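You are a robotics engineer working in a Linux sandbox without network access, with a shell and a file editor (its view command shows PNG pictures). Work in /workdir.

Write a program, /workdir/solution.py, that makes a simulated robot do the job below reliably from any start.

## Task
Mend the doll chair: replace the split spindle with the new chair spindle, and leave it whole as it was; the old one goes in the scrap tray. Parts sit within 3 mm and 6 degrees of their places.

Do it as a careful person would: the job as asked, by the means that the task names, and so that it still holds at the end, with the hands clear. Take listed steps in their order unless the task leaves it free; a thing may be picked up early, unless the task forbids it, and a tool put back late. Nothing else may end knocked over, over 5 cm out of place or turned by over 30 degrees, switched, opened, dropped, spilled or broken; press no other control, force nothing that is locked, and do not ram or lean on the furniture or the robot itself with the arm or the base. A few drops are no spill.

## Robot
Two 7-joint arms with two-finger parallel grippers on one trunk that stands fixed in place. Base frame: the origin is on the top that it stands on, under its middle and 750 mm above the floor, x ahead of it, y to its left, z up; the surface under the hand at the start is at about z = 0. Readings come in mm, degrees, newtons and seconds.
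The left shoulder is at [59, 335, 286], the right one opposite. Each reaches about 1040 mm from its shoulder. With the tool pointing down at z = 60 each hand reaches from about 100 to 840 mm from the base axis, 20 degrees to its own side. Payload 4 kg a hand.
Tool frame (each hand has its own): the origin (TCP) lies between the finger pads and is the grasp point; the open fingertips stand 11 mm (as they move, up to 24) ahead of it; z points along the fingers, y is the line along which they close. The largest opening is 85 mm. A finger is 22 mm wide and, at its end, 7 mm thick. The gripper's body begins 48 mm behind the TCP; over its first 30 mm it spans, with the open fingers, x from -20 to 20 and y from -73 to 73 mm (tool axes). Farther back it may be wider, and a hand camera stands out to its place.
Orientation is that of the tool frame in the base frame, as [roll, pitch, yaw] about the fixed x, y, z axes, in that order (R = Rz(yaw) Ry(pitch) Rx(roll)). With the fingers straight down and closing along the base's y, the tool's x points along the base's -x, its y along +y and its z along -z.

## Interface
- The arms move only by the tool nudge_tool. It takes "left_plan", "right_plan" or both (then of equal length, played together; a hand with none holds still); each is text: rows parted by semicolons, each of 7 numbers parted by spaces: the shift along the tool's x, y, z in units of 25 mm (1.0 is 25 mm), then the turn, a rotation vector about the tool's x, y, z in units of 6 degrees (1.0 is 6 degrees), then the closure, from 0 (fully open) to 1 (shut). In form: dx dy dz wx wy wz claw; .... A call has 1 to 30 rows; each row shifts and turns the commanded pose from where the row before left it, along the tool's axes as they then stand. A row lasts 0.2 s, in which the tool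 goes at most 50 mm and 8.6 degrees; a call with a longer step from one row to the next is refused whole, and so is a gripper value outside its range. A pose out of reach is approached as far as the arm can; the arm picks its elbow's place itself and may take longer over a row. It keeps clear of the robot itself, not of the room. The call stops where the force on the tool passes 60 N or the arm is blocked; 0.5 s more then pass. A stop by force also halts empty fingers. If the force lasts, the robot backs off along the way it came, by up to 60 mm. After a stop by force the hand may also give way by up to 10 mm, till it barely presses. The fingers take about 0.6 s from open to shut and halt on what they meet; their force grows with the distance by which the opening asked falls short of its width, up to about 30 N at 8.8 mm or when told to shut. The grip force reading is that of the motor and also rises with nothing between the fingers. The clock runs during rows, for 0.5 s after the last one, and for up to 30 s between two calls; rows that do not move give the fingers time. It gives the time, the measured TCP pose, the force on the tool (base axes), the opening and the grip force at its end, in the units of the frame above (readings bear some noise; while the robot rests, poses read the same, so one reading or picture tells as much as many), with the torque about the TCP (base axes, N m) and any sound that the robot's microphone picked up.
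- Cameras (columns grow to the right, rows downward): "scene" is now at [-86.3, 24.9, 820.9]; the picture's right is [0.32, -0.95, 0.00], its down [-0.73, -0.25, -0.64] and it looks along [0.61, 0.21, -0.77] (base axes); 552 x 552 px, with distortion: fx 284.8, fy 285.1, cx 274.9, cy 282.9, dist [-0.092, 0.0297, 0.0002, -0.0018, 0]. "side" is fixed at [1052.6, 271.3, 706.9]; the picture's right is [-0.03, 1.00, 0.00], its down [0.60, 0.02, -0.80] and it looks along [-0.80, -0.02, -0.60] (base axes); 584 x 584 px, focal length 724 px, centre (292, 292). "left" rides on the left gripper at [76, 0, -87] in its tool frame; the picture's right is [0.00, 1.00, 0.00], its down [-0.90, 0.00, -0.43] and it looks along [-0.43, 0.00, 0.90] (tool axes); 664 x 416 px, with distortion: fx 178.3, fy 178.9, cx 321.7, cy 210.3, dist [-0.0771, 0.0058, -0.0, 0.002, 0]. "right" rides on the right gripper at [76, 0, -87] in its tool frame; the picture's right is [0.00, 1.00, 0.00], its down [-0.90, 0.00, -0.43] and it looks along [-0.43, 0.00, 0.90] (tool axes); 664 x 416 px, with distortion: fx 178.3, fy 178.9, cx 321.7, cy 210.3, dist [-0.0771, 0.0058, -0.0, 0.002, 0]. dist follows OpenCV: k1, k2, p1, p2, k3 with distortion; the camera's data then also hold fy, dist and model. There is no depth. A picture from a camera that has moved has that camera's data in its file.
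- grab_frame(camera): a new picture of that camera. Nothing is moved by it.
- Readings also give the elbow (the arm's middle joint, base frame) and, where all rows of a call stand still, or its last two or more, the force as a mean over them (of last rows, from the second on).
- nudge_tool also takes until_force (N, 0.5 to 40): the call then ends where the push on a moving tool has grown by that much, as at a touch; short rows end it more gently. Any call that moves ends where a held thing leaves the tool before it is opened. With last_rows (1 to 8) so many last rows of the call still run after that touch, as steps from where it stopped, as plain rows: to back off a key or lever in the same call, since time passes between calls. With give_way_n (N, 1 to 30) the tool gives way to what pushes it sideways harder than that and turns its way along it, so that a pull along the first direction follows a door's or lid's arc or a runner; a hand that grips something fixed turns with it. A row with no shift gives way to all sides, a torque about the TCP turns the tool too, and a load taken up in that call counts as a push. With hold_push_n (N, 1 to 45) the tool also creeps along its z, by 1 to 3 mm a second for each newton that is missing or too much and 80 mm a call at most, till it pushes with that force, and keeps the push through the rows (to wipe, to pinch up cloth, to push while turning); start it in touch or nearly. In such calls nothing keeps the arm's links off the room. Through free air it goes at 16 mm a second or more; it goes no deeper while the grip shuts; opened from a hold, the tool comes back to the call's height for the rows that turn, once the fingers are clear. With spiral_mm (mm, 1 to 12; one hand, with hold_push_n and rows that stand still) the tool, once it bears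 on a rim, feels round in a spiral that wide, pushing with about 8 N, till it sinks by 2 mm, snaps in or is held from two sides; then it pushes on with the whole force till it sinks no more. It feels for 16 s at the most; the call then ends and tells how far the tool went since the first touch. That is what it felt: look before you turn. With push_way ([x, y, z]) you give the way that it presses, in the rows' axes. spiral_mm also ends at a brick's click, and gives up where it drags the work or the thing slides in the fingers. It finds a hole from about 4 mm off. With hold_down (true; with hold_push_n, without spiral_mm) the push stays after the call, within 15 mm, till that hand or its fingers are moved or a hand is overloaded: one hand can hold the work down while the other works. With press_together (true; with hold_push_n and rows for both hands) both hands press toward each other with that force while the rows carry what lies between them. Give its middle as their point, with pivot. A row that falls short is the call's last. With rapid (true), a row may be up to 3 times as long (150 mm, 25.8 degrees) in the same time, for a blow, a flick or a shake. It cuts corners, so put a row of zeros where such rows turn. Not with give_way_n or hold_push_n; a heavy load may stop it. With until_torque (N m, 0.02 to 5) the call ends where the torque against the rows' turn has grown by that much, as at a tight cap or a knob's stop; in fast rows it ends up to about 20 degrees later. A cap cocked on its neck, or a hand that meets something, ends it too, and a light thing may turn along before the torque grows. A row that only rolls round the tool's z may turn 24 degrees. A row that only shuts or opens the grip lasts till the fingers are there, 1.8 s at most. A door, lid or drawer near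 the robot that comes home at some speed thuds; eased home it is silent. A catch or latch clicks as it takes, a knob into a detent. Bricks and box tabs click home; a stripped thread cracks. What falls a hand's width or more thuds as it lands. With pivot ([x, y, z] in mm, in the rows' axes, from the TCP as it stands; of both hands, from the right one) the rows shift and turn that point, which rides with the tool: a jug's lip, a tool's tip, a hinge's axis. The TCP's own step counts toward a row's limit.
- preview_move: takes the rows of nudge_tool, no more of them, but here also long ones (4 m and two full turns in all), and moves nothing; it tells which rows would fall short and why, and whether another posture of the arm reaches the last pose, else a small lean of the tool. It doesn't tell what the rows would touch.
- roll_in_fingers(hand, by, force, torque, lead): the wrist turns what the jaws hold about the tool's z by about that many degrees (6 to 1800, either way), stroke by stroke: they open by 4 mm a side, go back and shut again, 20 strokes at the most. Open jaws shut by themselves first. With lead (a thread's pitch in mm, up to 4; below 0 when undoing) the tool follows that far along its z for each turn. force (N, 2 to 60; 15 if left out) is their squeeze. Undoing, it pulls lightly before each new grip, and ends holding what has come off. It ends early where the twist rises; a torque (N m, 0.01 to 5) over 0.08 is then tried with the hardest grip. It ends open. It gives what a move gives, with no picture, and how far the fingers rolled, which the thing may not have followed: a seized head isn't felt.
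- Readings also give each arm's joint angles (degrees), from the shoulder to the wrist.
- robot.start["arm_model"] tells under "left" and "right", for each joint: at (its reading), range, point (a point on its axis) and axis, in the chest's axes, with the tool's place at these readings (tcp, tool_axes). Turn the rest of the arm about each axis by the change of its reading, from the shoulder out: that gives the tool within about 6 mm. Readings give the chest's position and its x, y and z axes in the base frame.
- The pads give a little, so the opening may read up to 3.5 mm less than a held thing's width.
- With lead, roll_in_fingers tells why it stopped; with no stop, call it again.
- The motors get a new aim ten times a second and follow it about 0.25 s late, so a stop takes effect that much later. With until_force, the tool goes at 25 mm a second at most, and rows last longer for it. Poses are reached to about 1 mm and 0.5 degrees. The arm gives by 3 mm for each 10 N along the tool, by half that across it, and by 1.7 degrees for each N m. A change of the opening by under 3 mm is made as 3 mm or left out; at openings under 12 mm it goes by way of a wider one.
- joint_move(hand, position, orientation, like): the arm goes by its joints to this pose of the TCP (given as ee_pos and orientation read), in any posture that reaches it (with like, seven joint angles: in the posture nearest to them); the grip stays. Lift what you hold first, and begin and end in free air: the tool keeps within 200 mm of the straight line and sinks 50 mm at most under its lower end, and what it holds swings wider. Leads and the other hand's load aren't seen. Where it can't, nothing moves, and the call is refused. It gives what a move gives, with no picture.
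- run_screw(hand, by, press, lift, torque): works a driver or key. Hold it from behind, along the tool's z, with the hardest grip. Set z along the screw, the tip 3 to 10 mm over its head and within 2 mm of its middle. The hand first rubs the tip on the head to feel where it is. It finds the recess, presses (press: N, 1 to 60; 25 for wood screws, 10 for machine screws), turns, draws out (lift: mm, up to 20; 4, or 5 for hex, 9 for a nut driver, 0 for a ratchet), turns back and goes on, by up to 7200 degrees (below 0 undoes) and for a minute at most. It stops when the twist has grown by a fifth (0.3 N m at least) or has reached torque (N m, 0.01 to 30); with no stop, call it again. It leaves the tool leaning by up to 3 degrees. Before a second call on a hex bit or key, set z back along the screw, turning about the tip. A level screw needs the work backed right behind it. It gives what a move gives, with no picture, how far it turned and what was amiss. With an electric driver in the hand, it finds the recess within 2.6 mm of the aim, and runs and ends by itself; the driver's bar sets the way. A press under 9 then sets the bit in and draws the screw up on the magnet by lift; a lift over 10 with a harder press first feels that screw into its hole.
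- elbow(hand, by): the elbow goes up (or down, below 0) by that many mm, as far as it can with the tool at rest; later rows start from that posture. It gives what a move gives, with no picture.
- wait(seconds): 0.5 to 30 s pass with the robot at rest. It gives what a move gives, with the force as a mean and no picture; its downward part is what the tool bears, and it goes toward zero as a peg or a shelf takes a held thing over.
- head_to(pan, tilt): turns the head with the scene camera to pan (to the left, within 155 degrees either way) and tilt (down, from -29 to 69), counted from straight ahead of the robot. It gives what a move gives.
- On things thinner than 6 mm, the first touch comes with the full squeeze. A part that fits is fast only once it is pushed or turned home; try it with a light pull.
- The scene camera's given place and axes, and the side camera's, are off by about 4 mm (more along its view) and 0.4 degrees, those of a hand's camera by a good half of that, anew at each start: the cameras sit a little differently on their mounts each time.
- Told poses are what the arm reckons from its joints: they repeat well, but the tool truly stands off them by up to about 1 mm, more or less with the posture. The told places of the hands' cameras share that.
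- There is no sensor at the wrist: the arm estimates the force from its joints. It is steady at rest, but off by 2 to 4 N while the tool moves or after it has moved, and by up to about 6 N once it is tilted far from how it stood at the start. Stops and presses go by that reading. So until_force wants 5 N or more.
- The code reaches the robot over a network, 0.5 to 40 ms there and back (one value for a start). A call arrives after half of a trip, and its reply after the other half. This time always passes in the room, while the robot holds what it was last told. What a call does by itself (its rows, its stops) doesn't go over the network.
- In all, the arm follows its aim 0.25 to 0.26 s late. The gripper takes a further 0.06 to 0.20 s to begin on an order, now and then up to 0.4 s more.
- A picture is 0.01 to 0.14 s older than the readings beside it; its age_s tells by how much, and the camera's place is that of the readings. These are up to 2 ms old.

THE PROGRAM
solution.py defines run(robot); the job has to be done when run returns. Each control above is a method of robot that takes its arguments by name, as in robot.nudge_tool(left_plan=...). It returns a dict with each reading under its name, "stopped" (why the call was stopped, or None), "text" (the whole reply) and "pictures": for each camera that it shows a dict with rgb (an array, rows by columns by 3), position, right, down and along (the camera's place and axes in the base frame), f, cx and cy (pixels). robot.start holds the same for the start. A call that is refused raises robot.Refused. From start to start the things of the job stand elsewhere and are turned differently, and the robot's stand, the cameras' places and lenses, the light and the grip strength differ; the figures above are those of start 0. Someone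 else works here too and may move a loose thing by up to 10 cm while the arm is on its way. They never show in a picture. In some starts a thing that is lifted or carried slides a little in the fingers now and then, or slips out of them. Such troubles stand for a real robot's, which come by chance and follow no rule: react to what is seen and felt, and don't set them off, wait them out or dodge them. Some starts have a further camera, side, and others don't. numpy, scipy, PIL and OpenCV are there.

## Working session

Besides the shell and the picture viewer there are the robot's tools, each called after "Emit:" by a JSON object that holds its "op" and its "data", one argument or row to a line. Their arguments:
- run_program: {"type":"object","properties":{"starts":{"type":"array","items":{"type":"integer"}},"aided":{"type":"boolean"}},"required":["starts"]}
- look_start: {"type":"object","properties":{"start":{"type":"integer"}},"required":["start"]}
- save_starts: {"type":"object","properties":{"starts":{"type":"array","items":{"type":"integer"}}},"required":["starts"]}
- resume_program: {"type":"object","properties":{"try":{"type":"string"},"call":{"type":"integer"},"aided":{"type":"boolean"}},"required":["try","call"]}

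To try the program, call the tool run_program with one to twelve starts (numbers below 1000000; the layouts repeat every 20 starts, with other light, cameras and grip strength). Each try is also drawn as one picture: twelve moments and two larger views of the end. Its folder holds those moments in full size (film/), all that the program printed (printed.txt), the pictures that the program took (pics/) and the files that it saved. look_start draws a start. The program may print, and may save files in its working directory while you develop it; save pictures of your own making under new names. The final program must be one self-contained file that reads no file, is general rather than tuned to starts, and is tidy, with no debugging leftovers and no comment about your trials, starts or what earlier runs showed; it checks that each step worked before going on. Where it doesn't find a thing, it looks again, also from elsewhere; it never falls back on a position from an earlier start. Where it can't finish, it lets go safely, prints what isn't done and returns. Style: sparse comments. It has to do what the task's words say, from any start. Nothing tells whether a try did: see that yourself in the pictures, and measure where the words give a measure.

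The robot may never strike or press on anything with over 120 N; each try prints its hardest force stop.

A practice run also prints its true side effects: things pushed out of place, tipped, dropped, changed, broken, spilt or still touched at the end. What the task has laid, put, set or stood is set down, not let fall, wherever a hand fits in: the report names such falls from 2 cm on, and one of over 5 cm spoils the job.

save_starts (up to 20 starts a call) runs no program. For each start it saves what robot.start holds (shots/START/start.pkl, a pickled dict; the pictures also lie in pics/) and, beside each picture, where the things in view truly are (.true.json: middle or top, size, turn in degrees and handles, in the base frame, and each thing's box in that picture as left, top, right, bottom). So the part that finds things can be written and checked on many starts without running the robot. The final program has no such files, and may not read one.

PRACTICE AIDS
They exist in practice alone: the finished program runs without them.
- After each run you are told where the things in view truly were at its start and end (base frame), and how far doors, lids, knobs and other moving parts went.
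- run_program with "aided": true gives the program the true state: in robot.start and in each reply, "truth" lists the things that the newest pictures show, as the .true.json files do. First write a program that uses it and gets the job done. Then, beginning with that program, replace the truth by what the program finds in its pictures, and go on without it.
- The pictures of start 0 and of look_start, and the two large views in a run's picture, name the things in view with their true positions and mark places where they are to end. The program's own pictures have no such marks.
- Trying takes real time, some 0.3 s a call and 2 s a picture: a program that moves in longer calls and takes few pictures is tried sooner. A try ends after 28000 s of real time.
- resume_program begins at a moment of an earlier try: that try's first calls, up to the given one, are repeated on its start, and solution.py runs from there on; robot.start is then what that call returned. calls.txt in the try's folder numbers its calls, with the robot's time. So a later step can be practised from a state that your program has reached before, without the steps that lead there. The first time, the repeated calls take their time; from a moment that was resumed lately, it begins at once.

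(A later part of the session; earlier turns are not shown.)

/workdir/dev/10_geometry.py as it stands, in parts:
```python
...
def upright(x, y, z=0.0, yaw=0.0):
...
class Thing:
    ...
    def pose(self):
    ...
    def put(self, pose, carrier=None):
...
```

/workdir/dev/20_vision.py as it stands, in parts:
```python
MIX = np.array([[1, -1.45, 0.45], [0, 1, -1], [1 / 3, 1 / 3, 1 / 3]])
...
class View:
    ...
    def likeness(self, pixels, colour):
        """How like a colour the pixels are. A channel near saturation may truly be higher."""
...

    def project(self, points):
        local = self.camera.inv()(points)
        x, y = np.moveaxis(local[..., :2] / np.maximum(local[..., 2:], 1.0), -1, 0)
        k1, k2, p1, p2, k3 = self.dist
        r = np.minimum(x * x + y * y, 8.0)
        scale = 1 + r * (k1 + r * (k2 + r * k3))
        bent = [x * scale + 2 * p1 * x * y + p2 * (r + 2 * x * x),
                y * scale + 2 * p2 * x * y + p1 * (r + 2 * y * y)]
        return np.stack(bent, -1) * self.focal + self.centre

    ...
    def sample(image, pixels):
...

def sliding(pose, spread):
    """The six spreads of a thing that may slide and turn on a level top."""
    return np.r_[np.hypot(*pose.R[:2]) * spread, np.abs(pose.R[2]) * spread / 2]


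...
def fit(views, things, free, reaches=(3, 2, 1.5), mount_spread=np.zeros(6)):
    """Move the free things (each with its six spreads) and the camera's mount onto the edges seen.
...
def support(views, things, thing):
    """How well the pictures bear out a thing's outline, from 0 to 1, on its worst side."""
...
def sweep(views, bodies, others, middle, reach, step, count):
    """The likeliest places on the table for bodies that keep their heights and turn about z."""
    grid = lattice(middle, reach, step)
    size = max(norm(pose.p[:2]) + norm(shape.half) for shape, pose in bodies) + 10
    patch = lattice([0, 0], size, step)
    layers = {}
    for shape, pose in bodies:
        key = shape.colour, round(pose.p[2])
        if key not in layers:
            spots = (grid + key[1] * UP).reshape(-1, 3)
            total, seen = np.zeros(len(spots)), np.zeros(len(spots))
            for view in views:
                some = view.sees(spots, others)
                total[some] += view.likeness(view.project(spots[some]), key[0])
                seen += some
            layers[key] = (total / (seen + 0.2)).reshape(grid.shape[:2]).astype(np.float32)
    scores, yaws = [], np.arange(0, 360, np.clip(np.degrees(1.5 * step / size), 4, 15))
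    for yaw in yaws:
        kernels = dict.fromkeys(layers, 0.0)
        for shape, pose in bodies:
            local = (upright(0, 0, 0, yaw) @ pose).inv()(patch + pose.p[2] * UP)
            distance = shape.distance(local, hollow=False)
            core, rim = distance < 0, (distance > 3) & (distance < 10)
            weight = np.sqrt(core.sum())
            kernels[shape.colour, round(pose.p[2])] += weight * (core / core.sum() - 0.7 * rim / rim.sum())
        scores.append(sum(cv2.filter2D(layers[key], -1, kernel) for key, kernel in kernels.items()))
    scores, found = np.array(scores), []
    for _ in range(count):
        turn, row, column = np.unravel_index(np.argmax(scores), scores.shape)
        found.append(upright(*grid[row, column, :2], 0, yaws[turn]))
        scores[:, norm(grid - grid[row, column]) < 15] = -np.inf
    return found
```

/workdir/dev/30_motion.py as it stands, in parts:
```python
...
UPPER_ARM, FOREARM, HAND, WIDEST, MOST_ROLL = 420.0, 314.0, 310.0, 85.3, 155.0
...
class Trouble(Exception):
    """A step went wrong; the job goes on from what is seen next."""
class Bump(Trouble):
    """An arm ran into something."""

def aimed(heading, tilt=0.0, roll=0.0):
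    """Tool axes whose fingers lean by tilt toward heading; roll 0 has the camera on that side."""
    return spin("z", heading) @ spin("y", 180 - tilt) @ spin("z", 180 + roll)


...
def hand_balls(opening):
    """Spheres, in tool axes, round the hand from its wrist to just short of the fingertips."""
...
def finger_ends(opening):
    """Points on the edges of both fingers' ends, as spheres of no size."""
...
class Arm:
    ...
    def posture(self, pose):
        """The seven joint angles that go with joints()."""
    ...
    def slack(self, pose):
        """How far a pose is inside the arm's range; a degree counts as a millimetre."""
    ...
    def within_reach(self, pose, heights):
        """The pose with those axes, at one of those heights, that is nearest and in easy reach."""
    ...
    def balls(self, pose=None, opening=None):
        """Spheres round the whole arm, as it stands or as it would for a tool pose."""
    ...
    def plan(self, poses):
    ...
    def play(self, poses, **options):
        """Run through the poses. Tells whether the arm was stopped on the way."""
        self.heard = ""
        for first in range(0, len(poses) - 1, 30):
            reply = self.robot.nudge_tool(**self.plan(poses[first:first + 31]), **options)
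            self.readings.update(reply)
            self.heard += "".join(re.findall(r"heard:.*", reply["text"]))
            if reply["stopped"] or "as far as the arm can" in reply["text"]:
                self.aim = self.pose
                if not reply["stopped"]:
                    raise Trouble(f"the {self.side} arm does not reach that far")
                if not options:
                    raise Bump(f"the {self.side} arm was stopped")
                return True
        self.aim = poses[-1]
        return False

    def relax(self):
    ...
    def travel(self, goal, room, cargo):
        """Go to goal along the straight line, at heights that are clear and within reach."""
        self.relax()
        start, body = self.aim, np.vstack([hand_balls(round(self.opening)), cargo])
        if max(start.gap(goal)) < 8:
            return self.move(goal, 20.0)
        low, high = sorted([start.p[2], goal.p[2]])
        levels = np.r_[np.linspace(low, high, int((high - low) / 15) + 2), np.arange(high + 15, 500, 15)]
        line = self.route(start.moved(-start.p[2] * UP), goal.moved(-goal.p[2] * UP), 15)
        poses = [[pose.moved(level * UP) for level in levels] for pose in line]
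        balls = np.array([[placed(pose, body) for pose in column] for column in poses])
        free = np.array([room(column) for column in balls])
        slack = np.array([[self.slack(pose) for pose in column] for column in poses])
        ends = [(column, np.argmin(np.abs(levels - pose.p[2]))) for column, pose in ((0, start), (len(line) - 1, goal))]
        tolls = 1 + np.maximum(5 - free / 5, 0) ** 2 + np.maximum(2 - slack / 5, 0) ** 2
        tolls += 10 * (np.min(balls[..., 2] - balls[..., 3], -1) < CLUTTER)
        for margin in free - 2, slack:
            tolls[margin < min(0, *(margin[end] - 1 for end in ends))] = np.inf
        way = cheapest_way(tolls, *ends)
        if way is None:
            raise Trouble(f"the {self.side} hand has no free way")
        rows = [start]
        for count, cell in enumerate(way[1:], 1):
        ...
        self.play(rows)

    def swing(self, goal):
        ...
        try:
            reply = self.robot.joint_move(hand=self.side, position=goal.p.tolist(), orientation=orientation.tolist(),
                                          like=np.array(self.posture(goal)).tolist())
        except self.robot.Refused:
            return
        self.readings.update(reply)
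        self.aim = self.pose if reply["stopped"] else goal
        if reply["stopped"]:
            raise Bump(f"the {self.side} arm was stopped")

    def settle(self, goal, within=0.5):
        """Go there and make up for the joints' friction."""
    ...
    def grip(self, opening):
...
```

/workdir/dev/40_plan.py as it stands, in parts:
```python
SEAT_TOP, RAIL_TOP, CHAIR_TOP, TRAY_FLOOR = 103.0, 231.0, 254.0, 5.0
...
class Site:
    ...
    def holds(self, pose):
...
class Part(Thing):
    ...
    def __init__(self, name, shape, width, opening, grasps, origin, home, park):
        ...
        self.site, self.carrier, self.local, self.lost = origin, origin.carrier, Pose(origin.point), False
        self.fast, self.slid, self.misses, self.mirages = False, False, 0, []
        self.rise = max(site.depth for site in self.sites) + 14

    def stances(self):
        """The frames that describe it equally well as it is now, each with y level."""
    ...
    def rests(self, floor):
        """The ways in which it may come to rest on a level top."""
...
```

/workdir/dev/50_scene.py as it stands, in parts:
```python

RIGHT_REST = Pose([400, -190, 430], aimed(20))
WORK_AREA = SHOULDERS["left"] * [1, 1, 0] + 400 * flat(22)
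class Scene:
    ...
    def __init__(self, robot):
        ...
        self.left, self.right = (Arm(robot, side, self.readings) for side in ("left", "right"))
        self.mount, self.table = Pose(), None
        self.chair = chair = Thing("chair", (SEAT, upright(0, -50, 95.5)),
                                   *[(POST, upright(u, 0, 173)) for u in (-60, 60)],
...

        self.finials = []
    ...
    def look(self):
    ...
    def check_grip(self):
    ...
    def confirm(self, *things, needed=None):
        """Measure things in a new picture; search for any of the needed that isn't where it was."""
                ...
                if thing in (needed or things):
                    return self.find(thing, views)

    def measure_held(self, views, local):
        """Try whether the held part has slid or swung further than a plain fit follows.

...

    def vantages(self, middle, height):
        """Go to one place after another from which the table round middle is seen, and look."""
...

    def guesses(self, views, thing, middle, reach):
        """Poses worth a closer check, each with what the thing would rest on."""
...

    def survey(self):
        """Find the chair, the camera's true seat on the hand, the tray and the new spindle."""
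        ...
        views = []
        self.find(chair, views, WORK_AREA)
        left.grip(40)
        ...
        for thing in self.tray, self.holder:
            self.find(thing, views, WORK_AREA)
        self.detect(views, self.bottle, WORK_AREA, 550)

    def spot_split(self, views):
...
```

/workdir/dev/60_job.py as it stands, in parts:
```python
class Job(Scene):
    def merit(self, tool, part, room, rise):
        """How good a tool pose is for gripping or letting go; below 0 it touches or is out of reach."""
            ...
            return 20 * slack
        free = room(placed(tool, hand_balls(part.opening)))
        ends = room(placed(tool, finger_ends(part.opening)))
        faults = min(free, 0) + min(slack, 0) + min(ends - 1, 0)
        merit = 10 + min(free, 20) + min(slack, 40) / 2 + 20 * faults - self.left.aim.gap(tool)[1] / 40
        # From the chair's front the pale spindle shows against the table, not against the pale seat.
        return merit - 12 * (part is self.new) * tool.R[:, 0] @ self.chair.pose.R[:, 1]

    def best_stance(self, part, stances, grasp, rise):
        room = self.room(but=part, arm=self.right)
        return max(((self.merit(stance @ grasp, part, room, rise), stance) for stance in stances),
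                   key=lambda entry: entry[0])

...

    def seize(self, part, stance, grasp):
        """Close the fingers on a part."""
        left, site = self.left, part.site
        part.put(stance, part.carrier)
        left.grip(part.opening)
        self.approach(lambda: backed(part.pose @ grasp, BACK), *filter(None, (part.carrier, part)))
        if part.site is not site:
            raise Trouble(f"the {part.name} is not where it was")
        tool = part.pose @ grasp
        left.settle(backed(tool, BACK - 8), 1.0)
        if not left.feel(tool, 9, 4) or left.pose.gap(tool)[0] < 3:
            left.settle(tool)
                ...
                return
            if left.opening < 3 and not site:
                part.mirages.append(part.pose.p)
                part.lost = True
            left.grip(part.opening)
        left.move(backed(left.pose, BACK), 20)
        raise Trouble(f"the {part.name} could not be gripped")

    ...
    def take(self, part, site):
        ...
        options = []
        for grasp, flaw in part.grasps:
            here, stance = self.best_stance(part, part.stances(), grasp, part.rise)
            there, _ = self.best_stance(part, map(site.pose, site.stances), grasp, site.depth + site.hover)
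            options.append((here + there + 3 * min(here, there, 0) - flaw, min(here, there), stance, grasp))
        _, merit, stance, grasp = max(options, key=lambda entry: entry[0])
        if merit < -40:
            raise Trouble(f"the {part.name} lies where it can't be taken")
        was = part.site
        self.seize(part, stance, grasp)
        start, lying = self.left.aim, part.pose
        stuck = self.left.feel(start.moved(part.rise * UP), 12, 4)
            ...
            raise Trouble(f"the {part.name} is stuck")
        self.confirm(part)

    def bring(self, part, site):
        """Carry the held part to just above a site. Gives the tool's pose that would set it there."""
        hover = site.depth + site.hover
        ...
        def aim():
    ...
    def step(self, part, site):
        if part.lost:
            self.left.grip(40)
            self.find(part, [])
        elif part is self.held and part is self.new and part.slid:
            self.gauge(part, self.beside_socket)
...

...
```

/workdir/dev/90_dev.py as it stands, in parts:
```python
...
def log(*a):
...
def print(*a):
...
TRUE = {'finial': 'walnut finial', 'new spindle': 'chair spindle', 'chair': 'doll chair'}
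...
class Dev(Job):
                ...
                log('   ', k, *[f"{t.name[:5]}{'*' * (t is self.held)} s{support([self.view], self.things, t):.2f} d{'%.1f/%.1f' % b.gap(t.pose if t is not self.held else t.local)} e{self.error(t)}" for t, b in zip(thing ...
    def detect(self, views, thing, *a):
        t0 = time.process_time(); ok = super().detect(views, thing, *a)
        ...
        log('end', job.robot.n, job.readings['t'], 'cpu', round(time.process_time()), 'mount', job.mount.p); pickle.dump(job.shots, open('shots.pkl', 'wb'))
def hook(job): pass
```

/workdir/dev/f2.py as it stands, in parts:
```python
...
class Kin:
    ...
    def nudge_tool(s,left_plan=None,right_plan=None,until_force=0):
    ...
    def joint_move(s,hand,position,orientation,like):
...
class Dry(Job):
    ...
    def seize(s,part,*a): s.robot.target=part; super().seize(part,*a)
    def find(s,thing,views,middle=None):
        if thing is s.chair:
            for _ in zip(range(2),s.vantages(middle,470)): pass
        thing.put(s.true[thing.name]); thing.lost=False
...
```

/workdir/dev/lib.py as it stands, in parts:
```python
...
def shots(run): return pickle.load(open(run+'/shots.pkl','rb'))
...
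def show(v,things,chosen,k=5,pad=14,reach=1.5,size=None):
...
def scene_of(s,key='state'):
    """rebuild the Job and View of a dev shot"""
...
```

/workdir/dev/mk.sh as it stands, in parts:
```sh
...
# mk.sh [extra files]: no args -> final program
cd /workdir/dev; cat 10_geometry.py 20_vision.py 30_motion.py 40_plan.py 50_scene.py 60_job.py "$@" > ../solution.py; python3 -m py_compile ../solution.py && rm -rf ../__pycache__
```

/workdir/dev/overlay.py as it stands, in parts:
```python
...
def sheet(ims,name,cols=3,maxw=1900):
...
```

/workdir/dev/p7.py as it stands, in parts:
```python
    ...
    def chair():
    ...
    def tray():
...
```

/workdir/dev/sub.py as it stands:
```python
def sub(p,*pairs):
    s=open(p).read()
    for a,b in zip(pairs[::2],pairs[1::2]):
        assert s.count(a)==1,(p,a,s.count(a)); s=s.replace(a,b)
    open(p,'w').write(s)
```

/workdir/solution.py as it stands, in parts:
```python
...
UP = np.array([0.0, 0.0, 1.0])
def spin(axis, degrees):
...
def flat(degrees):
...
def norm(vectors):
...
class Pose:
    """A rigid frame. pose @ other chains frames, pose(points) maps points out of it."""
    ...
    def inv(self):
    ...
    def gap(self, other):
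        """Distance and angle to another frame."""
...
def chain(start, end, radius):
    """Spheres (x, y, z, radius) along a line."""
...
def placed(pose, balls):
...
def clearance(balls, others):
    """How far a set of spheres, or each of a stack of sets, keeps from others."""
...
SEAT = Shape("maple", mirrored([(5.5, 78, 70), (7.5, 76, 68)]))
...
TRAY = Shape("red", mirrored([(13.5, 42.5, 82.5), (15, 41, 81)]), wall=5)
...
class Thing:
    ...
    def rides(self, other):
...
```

```bash
cd /workdir/dev; export OMP_NUM_THREADS=1; python3 sm.py 024 5; sed -n '/step.*split spindle/,$p' /workdir/runs/024_start43/log.txt | cut -c1-190 | head -60; grep -h "seat\|release" /workdir/runs/024_*/log.txt | awk '{k=$1" "$2; a[k]=a[k]" "$NF} END{for(k in a) print k":"a[k]}'
```

```text
start37 ['end 274 409.3 cpu 45 mount [-1.1  2.4 -0.3]'] cha.28 fin.40 fin*.25 cre.66 cre*.73 spl.29 spl*.28 scr.17 spi.37 new.24 new*.26
start41 ['end 283 420.3 cpu 55 mount [1.2 0.1 3.5]'] cha.34 fin.40 fin*.29 cre.49 cre*.59 spl.27 spl*.17 scr.34 spi.46 new.37 new*.37
start42 ['end 286 407.6 cpu 45 mount [-2.  -1.1 -0.5]'] cha.37 fin.37 fin*.36 cre.62 cre*.67 spl.22 spl*.30 scr.49 spi.44 new.38 new*.38
        22 scrap s0.77 d1.1/0.1 e[ 0.8 -1.5  0. ] split* s0.30 d4.8/4.7 e[ 0.3 -1.2  5. ]
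start43 ['end 410 632.0 cpu 185 mount [-1.2 -0.7 -0.5]'] cha.27 fin.44 fin*.35 cre.76 cre*.74 spl.23 spl*.27
          # 161 242.3 joint heard: thud | stopped (left hand): the held thing left the tool
    !! Trouble: the left arm was stopped
      ? detect chair 2 True 0.48 [533.7 383.5   0. ] 0 e [-0.   0.4  0. ] 2s
      ? detect split spindle 2 False False [322.  288.3 338.5] 50 e [  -0.    17.7 -331.5] 1s
      ? detect split spindle 3 False False [322.  288.3 338.5] 50 e [  -0.    17.7 -331.5] 2s
start44 ['end 285 414.6 cpu 45 mount [ 0.8  0.6 -2.2]'] cha.49 fin.48 fin*.35 cre.66 cre*.66 spl.39 spl*.27 scr.48 spi.44 new.38 new*.46
        24 scrap s0.48 d1.0/0.1 e[ 0.5 -0.4  0. ] split s0.39 d3.2/0.2 e[-0.1 -0.1  0. ]
start45 ['end 267 401.8 cpu 49 mount [ 1.4 -2.5 -2.6]'] cha.24 fin.41 fin*.34 cre.59 cre*.64 spl.30 spl*.27 scr.24 spi.37 new.33 new*.37
        23 scrap s0.24 d0.0/0.0 e[-0.6 -0.3  0. ] split s0.47 d3.4/0.1 e[-1.8  1.9  0. ]
start46 ['end 299 416.0 cpu 46 mount [-0.7  0.8 -0.1]'] cha.27 fin.45 fin*.27 cre.59 cre*.65 spl.41 spl*.31 scr.19 spi.38 new.30 new*.41
start47 ['end 283 428.2 cpu 60 mount [ 0.5 -2.1  0.7]'] cha.25 fin.39 fin*.26 cre.59 cre*.60 spl.38 spl*.17 scr.21 spi.27 new.25 new*.31
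step 144 213.2 split spindle  -> (0, 0, 20) w 35.7 [-19  36 -39  90  25  63 -31]
    20 chair s0.27 d0.4/0.1 e[-0.1  0.4  0. ] split s0.28 d0.4/0.1 e[0.4 0.5 0. ]
    21 split* s0.27 d0.1/0.4 e[ 0.5  0.1 -0.4]
step 159 234.4 split spindle held -> (0, 0, 20) w 11.9 [  27   35    1   98   54   75 -133]
      # 161 242.3 joint heard: thud | stopped (left hand): the held thing left the tool
!! Trouble: the left arm was stopped
  ? detect chair 2 True 0.48 [533.7 383.5   0. ] 0 e [-0.   0.4  0. ] 2s
step 168 252.3 split spindle  -> (0, 0, 20) w 0.0 [-6  6 28 72 -4 93  5]
  ? detect split spindle 2 False False [322.  288.3 338.5] 50 e [  -0.    17.7 -331.5] 1s
  ? detect split spindle 3 False False [322.  288.3 338.5] 50 e [  -0.    17.7 -331.5] 2s
  ? detect split spindle 4 False False [322.  288.3 338.5] 50 e [  -0.    17.7 -331.5] 3s
  ? detect split spindle 5 False False [322.  288.3 338.5] 50 e [  -0.    17.7 -331.5] 5s
!! Trouble: the left hand has no free way
step 184 278.4 split spindle  -> (0, 0, 20) w 39.9 [ 22 -25  -8 112  -5  83  10]
  ? detect split spindle 2 False False [322.  288.3 338.5] 50 e [  -0.    17.7 -331.5] 1s
  ? detect split spindle 3 False False [322.  288.3 338.5] 50 e [  -0.    17.7 -331.5] 2s
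  ? detect split spindle 4 False False [322.  288.3 338.5] 50 e [  -0.    17.7 -331.5] 4s
  ? detect split spindle 5 False False [322.  288.3 338.5] 50 e [  -0.    17.7 -331.5] 5s
!! Trouble: the left hand has no free way
step 199 304.2 split spindle  -> (0, 0, 20) w 39.9 [ 21 -25  -8 111  -6  83  12]
  ? detect split spindle 2 False False [322.  288.3 338.5] 50 e [  -0.    17.7 -331.5] 1s
  ? detect split spindle 3 False False [322.  288.3 338.5] 50 e [  -0.    17.7 -331.5] 2s
  ? detect split spindle 4 False False [322.  288.3 338.5] 50 e [  -0.    17.7 -331.5] 4s
  ? detect split spindle 5 False False [322.  288.3 338.5] 50 e [  -0.    17.7 -331.5] 5s
!! Trouble: the left hand has no free way
step 214 330.4 split spindle  -> (0, 0, 20) w 39.9 [ 21 -25  -8 111  -5  84  12]
  ? detect split spindle 2 False False [322.  288.3 338.5] 50 e [  -0.    17.7 -331.5] 1s
  ? detect split spindle 3 True 0.31 [ 71.9 119.7   7. ] 90 e [250.1 186.3   0. ] 2s
step 223 345.2 split spindle  -> (0, 0, 20) w 39.9 [ 11  -6   1 100   0  76   1]
  ? detect split spindle 3 False False [ 71.9 119.7   7. ] 90 e [250.1 186.3   0. ] 1s
  ? detect split spindle 4 False False [ 71.9 119.7   7. ] 90 e [250.1 186.3   0. ] 2s
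  ? detect split spindle 5 False False [ 71.9 119.7   7. ] 90 e [250.1 186.3   0. ] 2s
  ? detect split spindle 6 False False [ 71.9 119.7   7. ] 90 e [250.1 186.3   0. ] 4s
  ? detect split spindle 7 False False [ 71.9 119.7   7. ] 90 e [250.1 186.3   0. ] 6s
    42 split s0.25 d0.0/0.0 e[250.1 186.3   0. ]
      # 251 392.0 nudge stopped in row 5 (left hand): touch
!! Trouble: the split spindle could not be gripped
step 252 393.1 split spindle  -> (0, 0, 20) w 19.9 [  84   16  -12  139    7   26 -149]
  ? detect split spindle 3 False False [ 71.9 119.7   7. ] 90 e [250.1 186.3   0. ] 1s
  ? detect split spindle 4 False False [ 71.9 119.7   7. ] 90 e [250.1 186.3   0. ] 2s
  ? detect split spindle 5 False False [ 71.9 119.7   7. ] 90 e [250.1 186.3   0. ] 2s
  ? detect split spindle 6 False False [ 71.9 119.7   7. ] 90 e [250.1 186.3   0. ] 4s
  ? detect split spindle 7 False False [ 71.9 119.7   7. ] 90 e [250.1 186.3   0. ] 5s
    49 split s0.23 d0.0/0.0 e[250.1 186.3   0. ]
      # 276 429.6 nudge stopped in row 5 (left hand): touch
!! Trouble: the split spindle could not be gripped
step 277 430.7 split spindle  -> (0, 0, 20) w 19.9 [  85   15  -12  139    8   26 -150]
  ? detect split spindle 3 False False [ 71.9 119.7   7. ] 90 e [250.1 186.3   0. ] 1s
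  ? detect split spindle 4 False False [ 71.9 119.7   7. ] 90 e [250.1 186.3   0. ] 1s
  ? detect split spindle 5 False False [ 71.9 119.7   7. ] 90 e [250.1 186.3   0. ] 2s
  ? detect split spindle 6 False False [ 71.9 119.7   7. ] 90 e [250.1 186.3   0. ] 4s
  ? detect split spindle 7 False False [ 71.9 119.7   7. ] 90 e [250.1 186.3   0. ] 6s
    56 split s0.24 d0.0/0.0 e[250.1 186.3   0. ]
      # 302 469.2 nudge stopped in row 5 (left hand): touch
!! Trouble: the split spindle could not be gripped
step 303 470.3 split spindle  -> (0, 0, 20) w 19.9 [  85   16  -13  139    8   26 -150]
  ? detect split spindle 3 False False [ 71.9 119.7   7. ] 90 e [250.1 186.3   0. ] 1s
  ? detect split spindle 4 False False [ 71.9 119.7   7. ] 90 e [250.1 186.3   0. ] 2s
  ? detect split spindle 5 False False [ 71.9 119.7   7. ] 90 e [250.1 186.3   0. ] 2s
  ? detect split spindle 6 False False [ 71.9 119.7   7. ] 90 e [250.1 186.3   0. ] 4s
release new: -0.5 -0.4 -0.6 -0.2 -0.3 0.7 -0.1
release finial: 1.3 2.2 0.2 -0.8 -3.1 -3.5 2.5 1.7 -0.1 0.2 0.6 -3.3 1.6 2.1 -0.1 -0.2 -2.9 -2.9 2.0 1.9 -0.7 0.1 2.3 1.3 -0.6 0.8 0.2 -0.3 1.5 2.0 0.1 -0.2 -2.9 -2.7 2.1 2.2 0.4 0.3 -1.6 0.4 2.0 1.6 -0.4 -0.4 -3.0 -1.3
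seat finial: 1.0 1.6 2.1 1.5 1.9 1.2 1.4 0.9 1.3 1.4 1.7 1.7 1.9 1.6
release crest: -1.1 -0.6 -0.0 -0.9 -0.4 -0.5 -0.3 2.3 0.1 -0.6 -0.1 -0.2 -0.5 -0.3 -0.0
release split: -4.4 -4.8 -5.3 -5.8 -6.4 -4.9 -6.0
```

View /workdir/runs/024_start43/film.png

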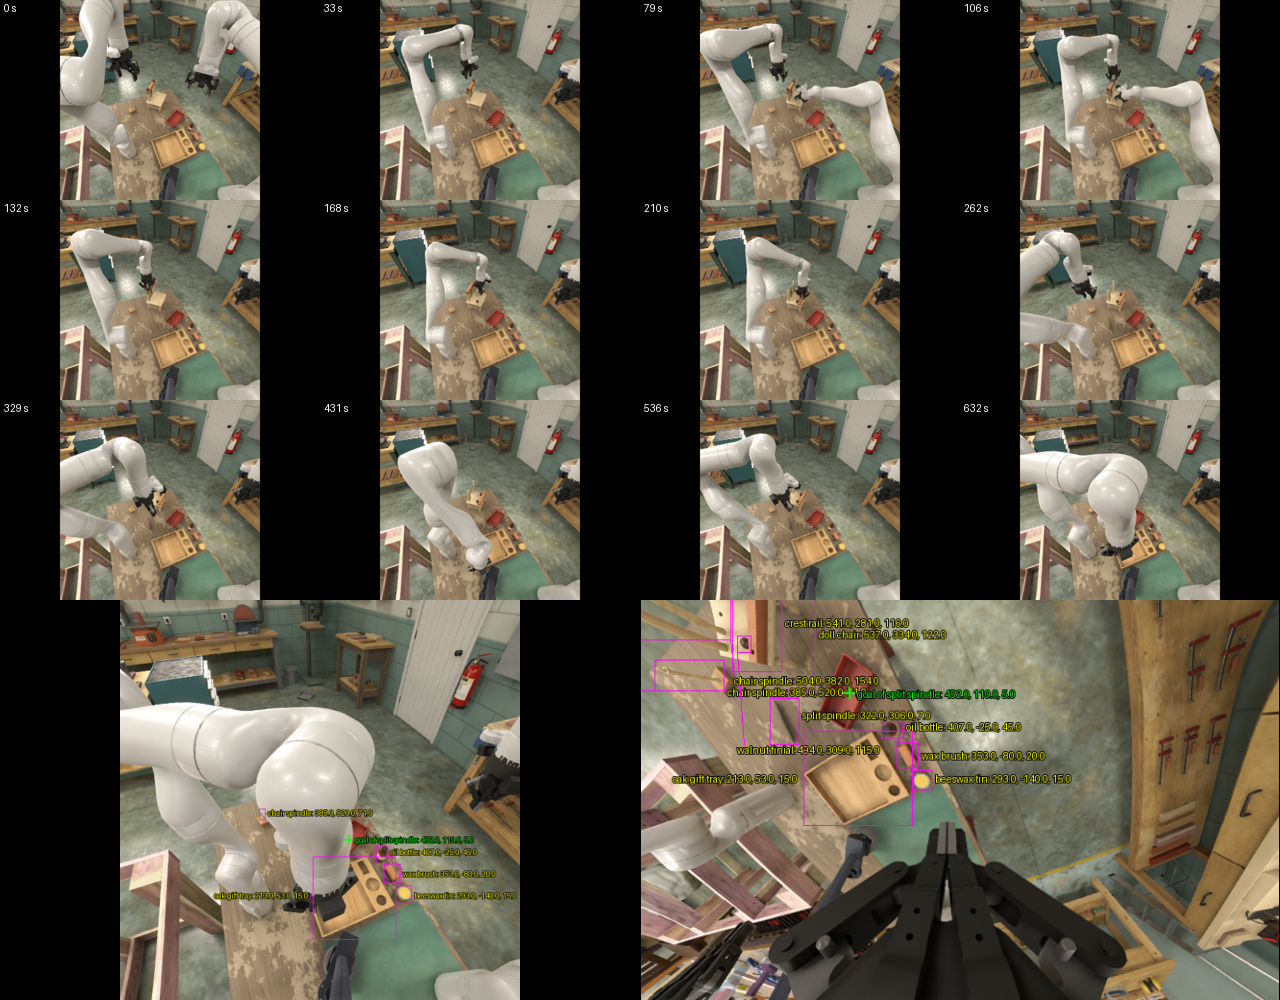

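```bash
cd /workdir/dev; export OMP_NUM_THREADS=1; cat > d1.py <<'EOF'
exec(open('lib.py').read())
S=shots('/workdir/runs/024_start43'); ims=[]; V=[]
for k in (22,23,24,25,26,27,28):
    j,v,E=scene_of(S[k]); t=j.split; t.lost=False; t.put(upright(322,306,0,-57)@t.rests(0)[-1]); t.site=None
    if 'yaw' not in globals():
        best=max(range(0,180,3),key=lambda a:(t.put(upright(322,306,0,a)@t.rests(0)[-1]),support([v],j.things,t))[1]); yaw=best
    t.put(upright(322,306,0,yaw)@t.rests(0)[-1]); fit([v],j.things,{t:sliding(t.pose,8.)},(4,3,2,1.5)); V.append(v)
    print(k,j.left.pose.p.round(),yaw,t.pose.p.round(),support([v],j.things,t),[round(float(np.mean(v.likeness(v.project(t.pose([[0,0,z] for z in range(-45,46,5)])),'split'))),2)], ((v.sample(v.tone,v.project(t.pose([[0,0,z] for z in range(-45,46,5)])))-v.table)@MIX.T).mean(0))
    if k in (24,25,26,27): ims.append(S[k]['pic']['rgb']); ims.append(show(v,j.things,[t],size=410))
sheet(ims,'d1.png',4)
for n in (2,3,4):
    j,v,E=scene_of(S[24]); t=j.split; VV=V[2:2+n]
    G=j.guesses(VV,t,t.pose.p,250); t.lost=False
    for p,c in G:
        t.put(p,c); p0=p.p; fit(VV,j.things,{t:sliding(p,8.)},(4,3,2,1.5)); print(n,p0.round(),t.pose.p.round(),round(support(VV,j.things,t),2))
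EOF
python3 d1.py
```

```text
22 [449. 221. 470.] 27 [321. 303.   7.] 0.2897981078654772 [0.82] [-0.   -0.03 -0.3 ]
23 [418. 524. 470.] 27 [324. 301.   7.] 0.09937603265322097 [0.95] [ 0.01 -0.01 -0.27]
24 [226. 230. 379.] 27 [328. 301.   7.] 0.23140133483125724 [0.98] [ 0.01  0.   -0.43]
25 [252. 376. 379.] 27 [324. 298.   7.] 0.19969939956681218 [0.96] [ 0.    0.01 -0.39]
26 [381. 277. 380.] 27 [325. 299.   7.] 0.23687170539431573 [0.97] [ 0.01  0.   -0.43]
27 [246. 301. 380.] 27 [325. 298.   7.] 0.1572096894494856 [0.96] [ 0.01  0.01 -0.45]
28 [209. 208. 379.] 27 [322. 297.   7.] 0.21586320567319014 [0.97] [ 0.01  0.01 -0.45]
2 [534. 383. 154.] [536. 382. 154.] 0.03
2 [452. 176.   7.] [450. 172.   7.] 0.13
2 [470. 171.   7.] [471. 165.   7.] 0.19
2 [437. 181.   7.] [437. 175.   7.] 0.15
2 [455. 321.   7.] [459. 318.   7.] 0.12
3 [534. 383. 154.] [537. 382. 154.] 0.04
3 [452. 176.   7.] [446. 173.   7.] 0.16
3 [470. 171.   7.] [471. 166.   7.] 0.15
3 [437. 181.   7.] [437. 175.   7.] 0.13
3 [487. 166.   7.] [486. 161.   7.] 0.11
4 [534. 383. 154.] [536. 385. 154.] 0.04
4 [452. 176.   7.] [445. 173.   7.] 0.15
4 [112. 161.   7.] [116. 162.   7.] 0.19
4 [470. 171.   7.] [464. 167.   7.] 0.12
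4 [437. 181.   7.] [437. 175.   7.] 0.12
```

View /workdir/pics/d1.png

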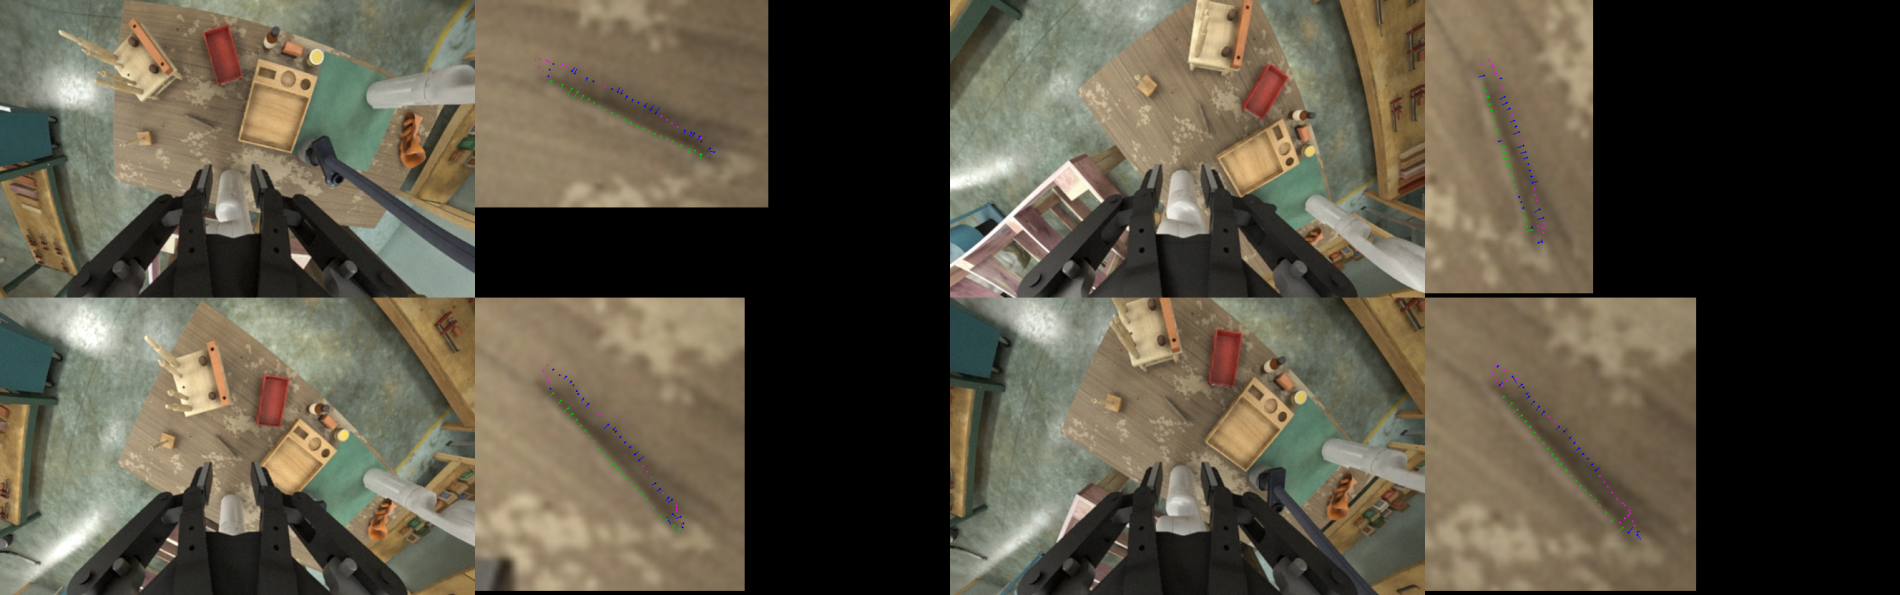

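```bash
cd /workdir/dev; export OMP_NUM_THREADS=1; python3 - <<'EOF'
from sub import sub
sub('20_vision.py','''    def project(self, points):
''','''    def match(self, points, colour):
        return self.likeness(self.project(points), colour)

    def project(self, points):
''',
'''def sliding(pose, spread):''','''class Change:
    """Two pictures from one place, which match a colour only where they differ."""

    def __init__(self, new, old, old_bodies):
        self.new, self.old, self.old_bodies = new, old, old_bodies

    def sees(self, points, bodies):
        return self.new.sees(points, bodies) & self.old.sees(points, self.old_bodies)

    def match(self, points, colour):
        new, old = (view.sample(view.tone, view.project(points)) - view.table for view in (self.new, self.old))
        change = norm((new - old) @ MIX.T * [3, 1, 1]) ** 2
        return change / (change + 0.15 ** 2) * (0.4 + 0.6 * self.new.match(points, colour))


def sliding(pose, spread):''',
'''    """The likeliest places on the table for bodies that keep their heights and turn about z."""''',
'''    """The likeliest places for bodies that keep their heights and turn about z, each with its contrast."""''',
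'''view.likeness(view.project(spots[some]), key[0])''','''view.match(spots[some], key[0])''',
'''        kernels = dict.fromkeys(layers, 0.0)
''','''        kernels, weights = dict.fromkeys(layers, 0.0), []
''',
'''            weight = np.sqrt(core.sum())
            kernels[shape.colour, round(pose.p[2])] += weight * (core / core.sum() - 0.7 * rim / rim.sum())
        scores.append(sum(cv2.filter2D(layers[key], -1, kernel) for key, kernel in kernels.items()))
''','''            weights.append(np.sqrt(core.sum()))
            kernels[shape.colour, round(pose.p[2])] += weights[-1] * (core / core.sum() - 0.7 * rim / rim.sum())
        scores.append(sum(cv2.filter2D(layers[key], -1, kernel) for key, kernel in kernels.items()) / sum(weights))
''',
'''        found.append(upright(*grid[row, column, :2], 0, yaws[turn]))
''','''        found.append((scores[turn, row, column], upright(*grid[row, column, :2], 0, yaws[turn])))
''')
sub('30_motion.py','''def aimed(heading''','''class NoWay(Trouble):
    """An arm can't get somewhere, and has not tried to."""


def aimed(heading''',
'''            reply = self.robot.nudge_tool(**self.plan(poses[first:first + 31]), **options)
            self.readings.update(reply)
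            self.heard += "".join(re.findall(r"heard:.*", reply["text"]))
            if reply["stopped"] or "as far as the arm can" in reply["text"]:
                self.aim = self.pose
                if not reply["stopped"]:
                    raise Trouble(f"the {self.side} arm does not reach that far")
                if not options:
                    raise Bump(f"the {self.side} arm was stopped")
                return True
        self.aim = poses[-1]
        return False
''','''            if self.note(self.robot.nudge_tool(**self.plan(poses[first:first + 31]), **options), bool(options)):
                return True
        self.aim = poses[-1]
        return False

    def note(self, reply, feeling=False):
        """Take in a move's reply. Tells whether it ended at a touch."""
        self.readings.update(reply)
        self.heard += "".join(re.findall(r"heard:.*", reply["text"]))
        if not reply["stopped"] and "as far as the arm can" not in reply["text"]:
            return False
        self.aim = self.pose
        if not reply["stopped"]:
            raise Trouble(f"the {self.side} arm does not reach that far")
        if "left the tool" in reply["text"]:
            raise Trouble(f"the {self.side} hand lost its hold")
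        if not feeling:
            raise Bump(f"the {self.side} arm was stopped")
        return True
''',
'''            raise Trouble(f"the {self.side} hand has no free way")''','''            raise NoWay(f"the {self.side} hand has no free way")''',
'''        try:
            reply = self.robot.joint_move(hand=self.side, position=goal.p.tolist(), orientation=orientation.tolist(),
                                          like=np.array(self.posture(goal)).tolist())
        except self.robot.Refused:
            return
        self.readings.update(reply)
        self.aim = self.pose if reply["stopped"] else goal
        if reply["stopped"]:
            raise Bump(f"the {self.side} arm was stopped")
''','''        with contextlib.suppress(self.robot.Refused):
            self.note(self.robot.joint_move(hand=self.side, position=goal.p.tolist(), orientation=orientation.tolist(),
                                            like=np.array(self.posture(goal)).tolist()))
            self.aim = goal
''')
sub('40_plan.py','''        self.fast, self.slid, self.misses, self.mirages = False, False, 0, []
''','''        self.fast, self.slid, self.misses, self.failed_grips = False, False, 0, []
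''')
s=open('50_scene.py').read()
a=s.index('    def vantages('); b=s.index('    def survey(')
s=s[:a]+'''    def tour(self, tools):
        """Look from each of these poses that the hand can get to."""
        for tool in tools:
            if clearance(self.left.balls(tool, WIDEST), self.right.balls()) > 15:
                with contextlib.suppress(NoWay):
                    self.go(tool)
                    yield self.look()

    def vantages(self, middle):
        """Poses from which the table round middle is seen."""
        left = self.left
        for aside, out in (-22, 0), (22, 0), (0, 130), (0, -130), (-55, 0), (55, 0):
            heading = np.clip(left.heading(middle) + aside, -40, 120)
            radius = norm((middle - left.shoulder)[:2]) - 70 + out
            yield left.within_reach(Pose(left.shoulder + max(radius, 150) * flat(heading), aimed(heading, 10)), [470])

    def close_ups(self, part):
        """Two poses from which a part is seen from nearby, from unlike sides."""
        room, spot = self.room(but=part, arm=self.right), part.pose.p
        tools = [Pose(spot + height * UP + aside * flat(heading), aimed(heading))
                 for height in (100, 150, 220, 300) for aside in (0, 50) for heading in range(0, 360, 30)]
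        tools = [tool for tool in tools if self.left.slack(tool) > 5 and room(placed(tool, hand_balls(40))) > 12
                 and room(chain(tool(CAMERA), spot + 10 * UP, 3)) > -2]
        for _ in range(2):
            if tools:
                best = min(tools, key=lambda tool: norm(tool.p - spot) + self.left.aim.gap(tool)[1] / 10)
                tools = [tool for tool in tools if tool.gap(best)[1] > 140]
                yield best

    def guesses(self, views, thing, middle, reach):
        """Poses worth a closer check, best first, each with its contrast and what the thing would rest on."""
        others, found = self.bodies(thing), []
        if thing not in self.parts:
            thing.put(Pose())
            bodies = [body for other in self.things if other.rides(thing) for body in other.bodies()]
            step = 4 if thing in (self.chair, self.tray) else 3
            return [(*guess, None) for guess in sweep(views, bodies, others, middle, reach, step, 4)]
        room = self.room(but=thing)
        tops = [(None, 0.0, Pose(middle), [reach, reach]),
                (self.chair, SEAT_TOP, self.chair.pose @ upright(0, -50), SEAT.half[:2]),
                (self.tray, TRAY_FLOOR, self.tray.pose, TRAY.half[:2])]
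        for carrier, floor, centre, half in tops:
            for rest in thing.rests(floor):
                for contrast, spot in sweep(views, [(thing.shape, rest)], others, centre.p,
                                            max(half) + thing.shape.half.max(), 2.5, 6):
                    pose = spot @ rest
                    core = placed(pose, thing.shape.balls()) * [1, 1, 1, 0]
                    if (np.all(np.abs(centre.inv()(pose.p)[:2]) < half) and norm((pose.p - middle)[:2]) < reach
                            and room(core) > 2 and any(view.sees(core[:, :3], others).mean() > 0.6 for view in views)):
                        found.append((contrast, pose, carrier))
        return sorted(found, key=lambda guess: -guess[0])

    def detect(self, views, thing, middle, reach):
        """Put a thing where the pictures bear it out best. Tells whether they do so well enough."""
        before = thing.carrier, thing.local, thing.lost
        starts = [(thing.sure - thing.likely, thing.pose, thing.carrier)] * (not thing.lost)
        thing.lost, tries = False, []
        for _, pose, carrier in self.guesses(views, thing, middle, reach)[:4]:
            turns = range(0, 360, 45) if thing in self.finials and pose.lean > 45 else [0]
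            starts += [(0, Pose(pose.p, spin("z", turn) @ pose.R), carrier) for turn in turns]
        for bonus, pose, carrier in starts:
            thing.put(pose, carrier)
            fit(views, self.things, {thing: sliding(pose, 8.0)}, (4, 3, 2, 1.5))
            tries.append((support(views, self.things, thing) + bonus, carrier, thing.local))
        score, thing.carrier, thing.local = max(tries, key=lambda entry: entry[0], default=(0, None, None))
        if score < thing.sure:
            thing.carrier, thing.local, thing.lost = before
        return score >= thing.sure

    def find(self, thing, views):
        """Search for a fixture in the given pictures, then in more from other places, nearby first."""
        middle, reach = (WORK_AREA, 500) if thing.lost else (thing.pose.p, 140)
        if len(views) > 1 and self.detect(views, thing, middle, reach):
            return
        for count, view in enumerate(self.tour(self.vantages(middle))):
            views.append(view)
            if count and self.detect(views, thing, middle, min(reach + 80 * (count - 1), 500)):
                return
        raise Trouble(f"the {thing.name} was not found")

    def leads(self, part):
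        """Where a missing part may be: where it was, where the first pictures have changed, at its sites."""
        middle, changes, tried = part.pose.p, [], []
        if not part.lost:
            yield part.pose, part.carrier
        for batch in self.first_views[:2], self.first_views[2:]:
            for old in batch:
                self.left.grip(old.grip[1])
                changes += [Change(view, old, self.first_bodies) for view in self.tour([old.grip[0]])]
            self.left.grip(40)
            for contrast, pose, carrier in self.guesses(changes, part, middle, 350)[:4]:
                if contrast > 0.15 and all(norm(pose.p - spot) > 25 for spot in tried):
                    tried.append(pose.p)
                    yield pose, carrier
        for site in dict.fromkeys(part.sites):
            if site.depth and all(other.site is not site for other in self.parts):
                yield site.pose(), site.carrier

    def seek(self, part):
        """Search for a part. One that shows nowhere else is taken to be where it was last felt."""
        before = part.carrier, part.local, part.lost
        for pose, carrier in self.leads(part):
            part.put(pose, carrier)
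            part.lost = False
            views = list(self.tour(self.close_ups(part)))
            if views and self.detect(views, part, pose.p, 25):
                part.site = next((site for site in part.sites if site.holds(part.pose)), None)
                return
            part.carrier, part.local, part.lost = before
        if part.lost:
            raise Trouble(f"the {part.name} was not found")

'''+s[b:]
open('50_scene.py','w').write(s)
sub('50_scene.py','''                    return self.find(thing, views)''','''                    return self.seek(thing) if thing in self.parts else self.find(thing, views)''',
'''        self.find(chair, views, WORK_AREA)''','''        self.find(chair, views)''',
'''            self.find(thing, views, WORK_AREA)
        self.detect(views, self.bottle, WORK_AREA, 550)
''','''            self.find(thing, views)
        self.detect(views, self.bottle, WORK_AREA, 550)
        self.first_views, self.first_bodies = views, self.bodies()
''',
'''        self.mount, self.table = Pose(), None
''','''        self.mount, self.table, self.first_views, self.first_bodies = Pose(), None, [], []
''',
'''RIGHT_REST =''','''CAMERA = np.array([76.0, 0.0, -87.0])
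RIGHT_REST =''')
sub('60_job.py','''    def merit(self, tool, part, room, rise):''','''    def merit(self, tool, part, room, rise, opening):''',
'''hand_balls(part.opening)))
        ends = room(placed(tool, finger_ends(part.opening)))''','''hand_balls(opening)))
        ends = room(placed(tool, finger_ends(opening)))''',
'''        # From the chair's front''','''        merit -= 25 * sum(max(tool.gap(failed)) < 20 for failed in part.failed_grips)
        # From the chair's front''',
'''    def best_stance(self, part, stances, grasp, rise):''','''    def best_stance(self, part, stances, grasp, rise, opening=None):''',
'''self.merit(stance @ grasp, part, room, rise), stance)''','''self.merit(stance @ grasp, part, room, rise, opening or part.opening), stance)''',
'''    def seize(self, part, stance, grasp):''','''    def seize(self, part, stance, grasp, opening=None):''',
'''        left, site = self.left, part.site
        part.put(stance, part.carrier)
        left.grip(part.opening)
''','''        left, site, opening = self.left, part.site, opening or part.opening
        part.put(stance, part.carrier)
        left.grip(opening)
''',
'''        if part.site is not site:
            raise Trouble(f"the {part.name} is not where it was")
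        tool = part.pose @ grasp
''','''        if part.site is not site:
            raise Trouble(f"the {part.name} is not where it was")
        left.grip(opening)
        tool = part.pose @ grasp
''',
'''            if left.opening < 3 and not site:
                part.mirages.append(part.pose.p)
                part.lost = True
            left.grip(part.opening)
''','''            left.grip(opening)
        if not site:
            part.failed_grips.append(tool)
            part.lost = True
''',
'''        for grasp, flaw in part.grasps:
            here, stance = self.best_stance(part, part.stances(), grasp, part.rise)
            there, _ = self.best_stance(part, map(site.pose, site.stances), grasp, site.depth + site.hover)
            options.append((here + there + 3 * min(here, there, 0) - flaw, min(here, there), stance, grasp))
        _, merit, stance, grasp = max(options, key=lambda entry: entry[0])
''','''        for (grasp, flaw), spare in itertools.product(part.grasps, [0] if part.site else [0, 16]):
            here, stance = self.best_stance(part, part.stances(), grasp, part.rise, part.opening + spare)
            there, _ = self.best_stance(part, map(site.pose, site.stances), grasp, site.depth + site.hover)
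            options.append((here + there + 3 * min(here, there, 0) - flaw + spare, min(here, there), stance, grasp, spare))
        _, merit, stance, grasp, spare = max(options, key=lambda entry: entry[0])
''',
'''        self.seize(part, stance, grasp)
        start, lying''','''        self.seize(part, stance, grasp, part.opening + spare)
        start, lying''',
'''            self.left.grip(40)
            self.find(part, [])
''','''            self.seek(part)
''',
'''        self.confirm(part)

''','''        self.confirm(part)
        part.slid |= part is self.new and not was

''')
sub('90_dev.py','''def hook(job): pass
''','''def hook(job):
    """drop parts on purpose, to try the recovery"""
    if not DROPS: return
    rng = np.random.default_rng(int(abs(job.left.pose.p[0] * 1000 + job.right.pose.p[1] * 77)) + SEED)
    todo, go = list(DROPS), job.go
    def dropping(goal):
        part = job.held
        if part and part.name in todo and not job.left.pose.lean > 60:
            todo.remove(part.name); play = job.left.play
            def cut(poses, **k):
                job.left.play = play
                play(poses[:max(2, int(len(poses) * rng.uniform(.2, .9)))], **k); job.left.grip(part.width + 12); job.left.grip(0)
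                log('DROP', part.name, job.robot.n, part.pose.p); job.check_grip()
            job.left.play = cut
        go(goal)
    job.go = dropping
DROPS, SEED = [], 0
''',
'''    def detect(self, views, thing, *a):''','''    def seek(self, part):
        self.tag = 'seek ' + part.name; log('  seek', part.name, 'shot', len(self.shots)); super().seek(part)
    def guesses(self, views, thing, *a):
        g = super().guesses(views, thing, *a)
        if views and isinstance(views[0], Change):
            log('  leads', len(views), *[f'{c:.2f}{p.p.round()}' for c, p, _ in g[:4]], 'true', [(x['centre'], x.get('tilt')) for x in self.robot.truth if x['name'] == TRUE.get(thing.name, thing.name) and (x['centre'][2] < 150 or thing is not self.new)])
        return g
    def detect(self, views, thing, *a):''')
EOF
echo "DROPS = ['split spindle', 'new spindle']" > 95_x.py; ./mk.sh 90_dev.py 95_x.py; sed -i 's/def find(s,thing,views,middle=None):/def find(s,thing,views):/; s/s.vantages(middle,470)/s.tour(s.vantages(WORK_AREA))/' f2.py; python3 f2.py 3 20; python3 -c "
import ast,sys
try:
    import pyflakes.api as a; a.checkPath('/workdir/solution.py')
except ImportError: print('no pyflakes')"
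```

```text
3 rows 915 slack 1.9 tolls [11. 12. 13.]  [535. 384.   0.] 4
no pyflakes
```

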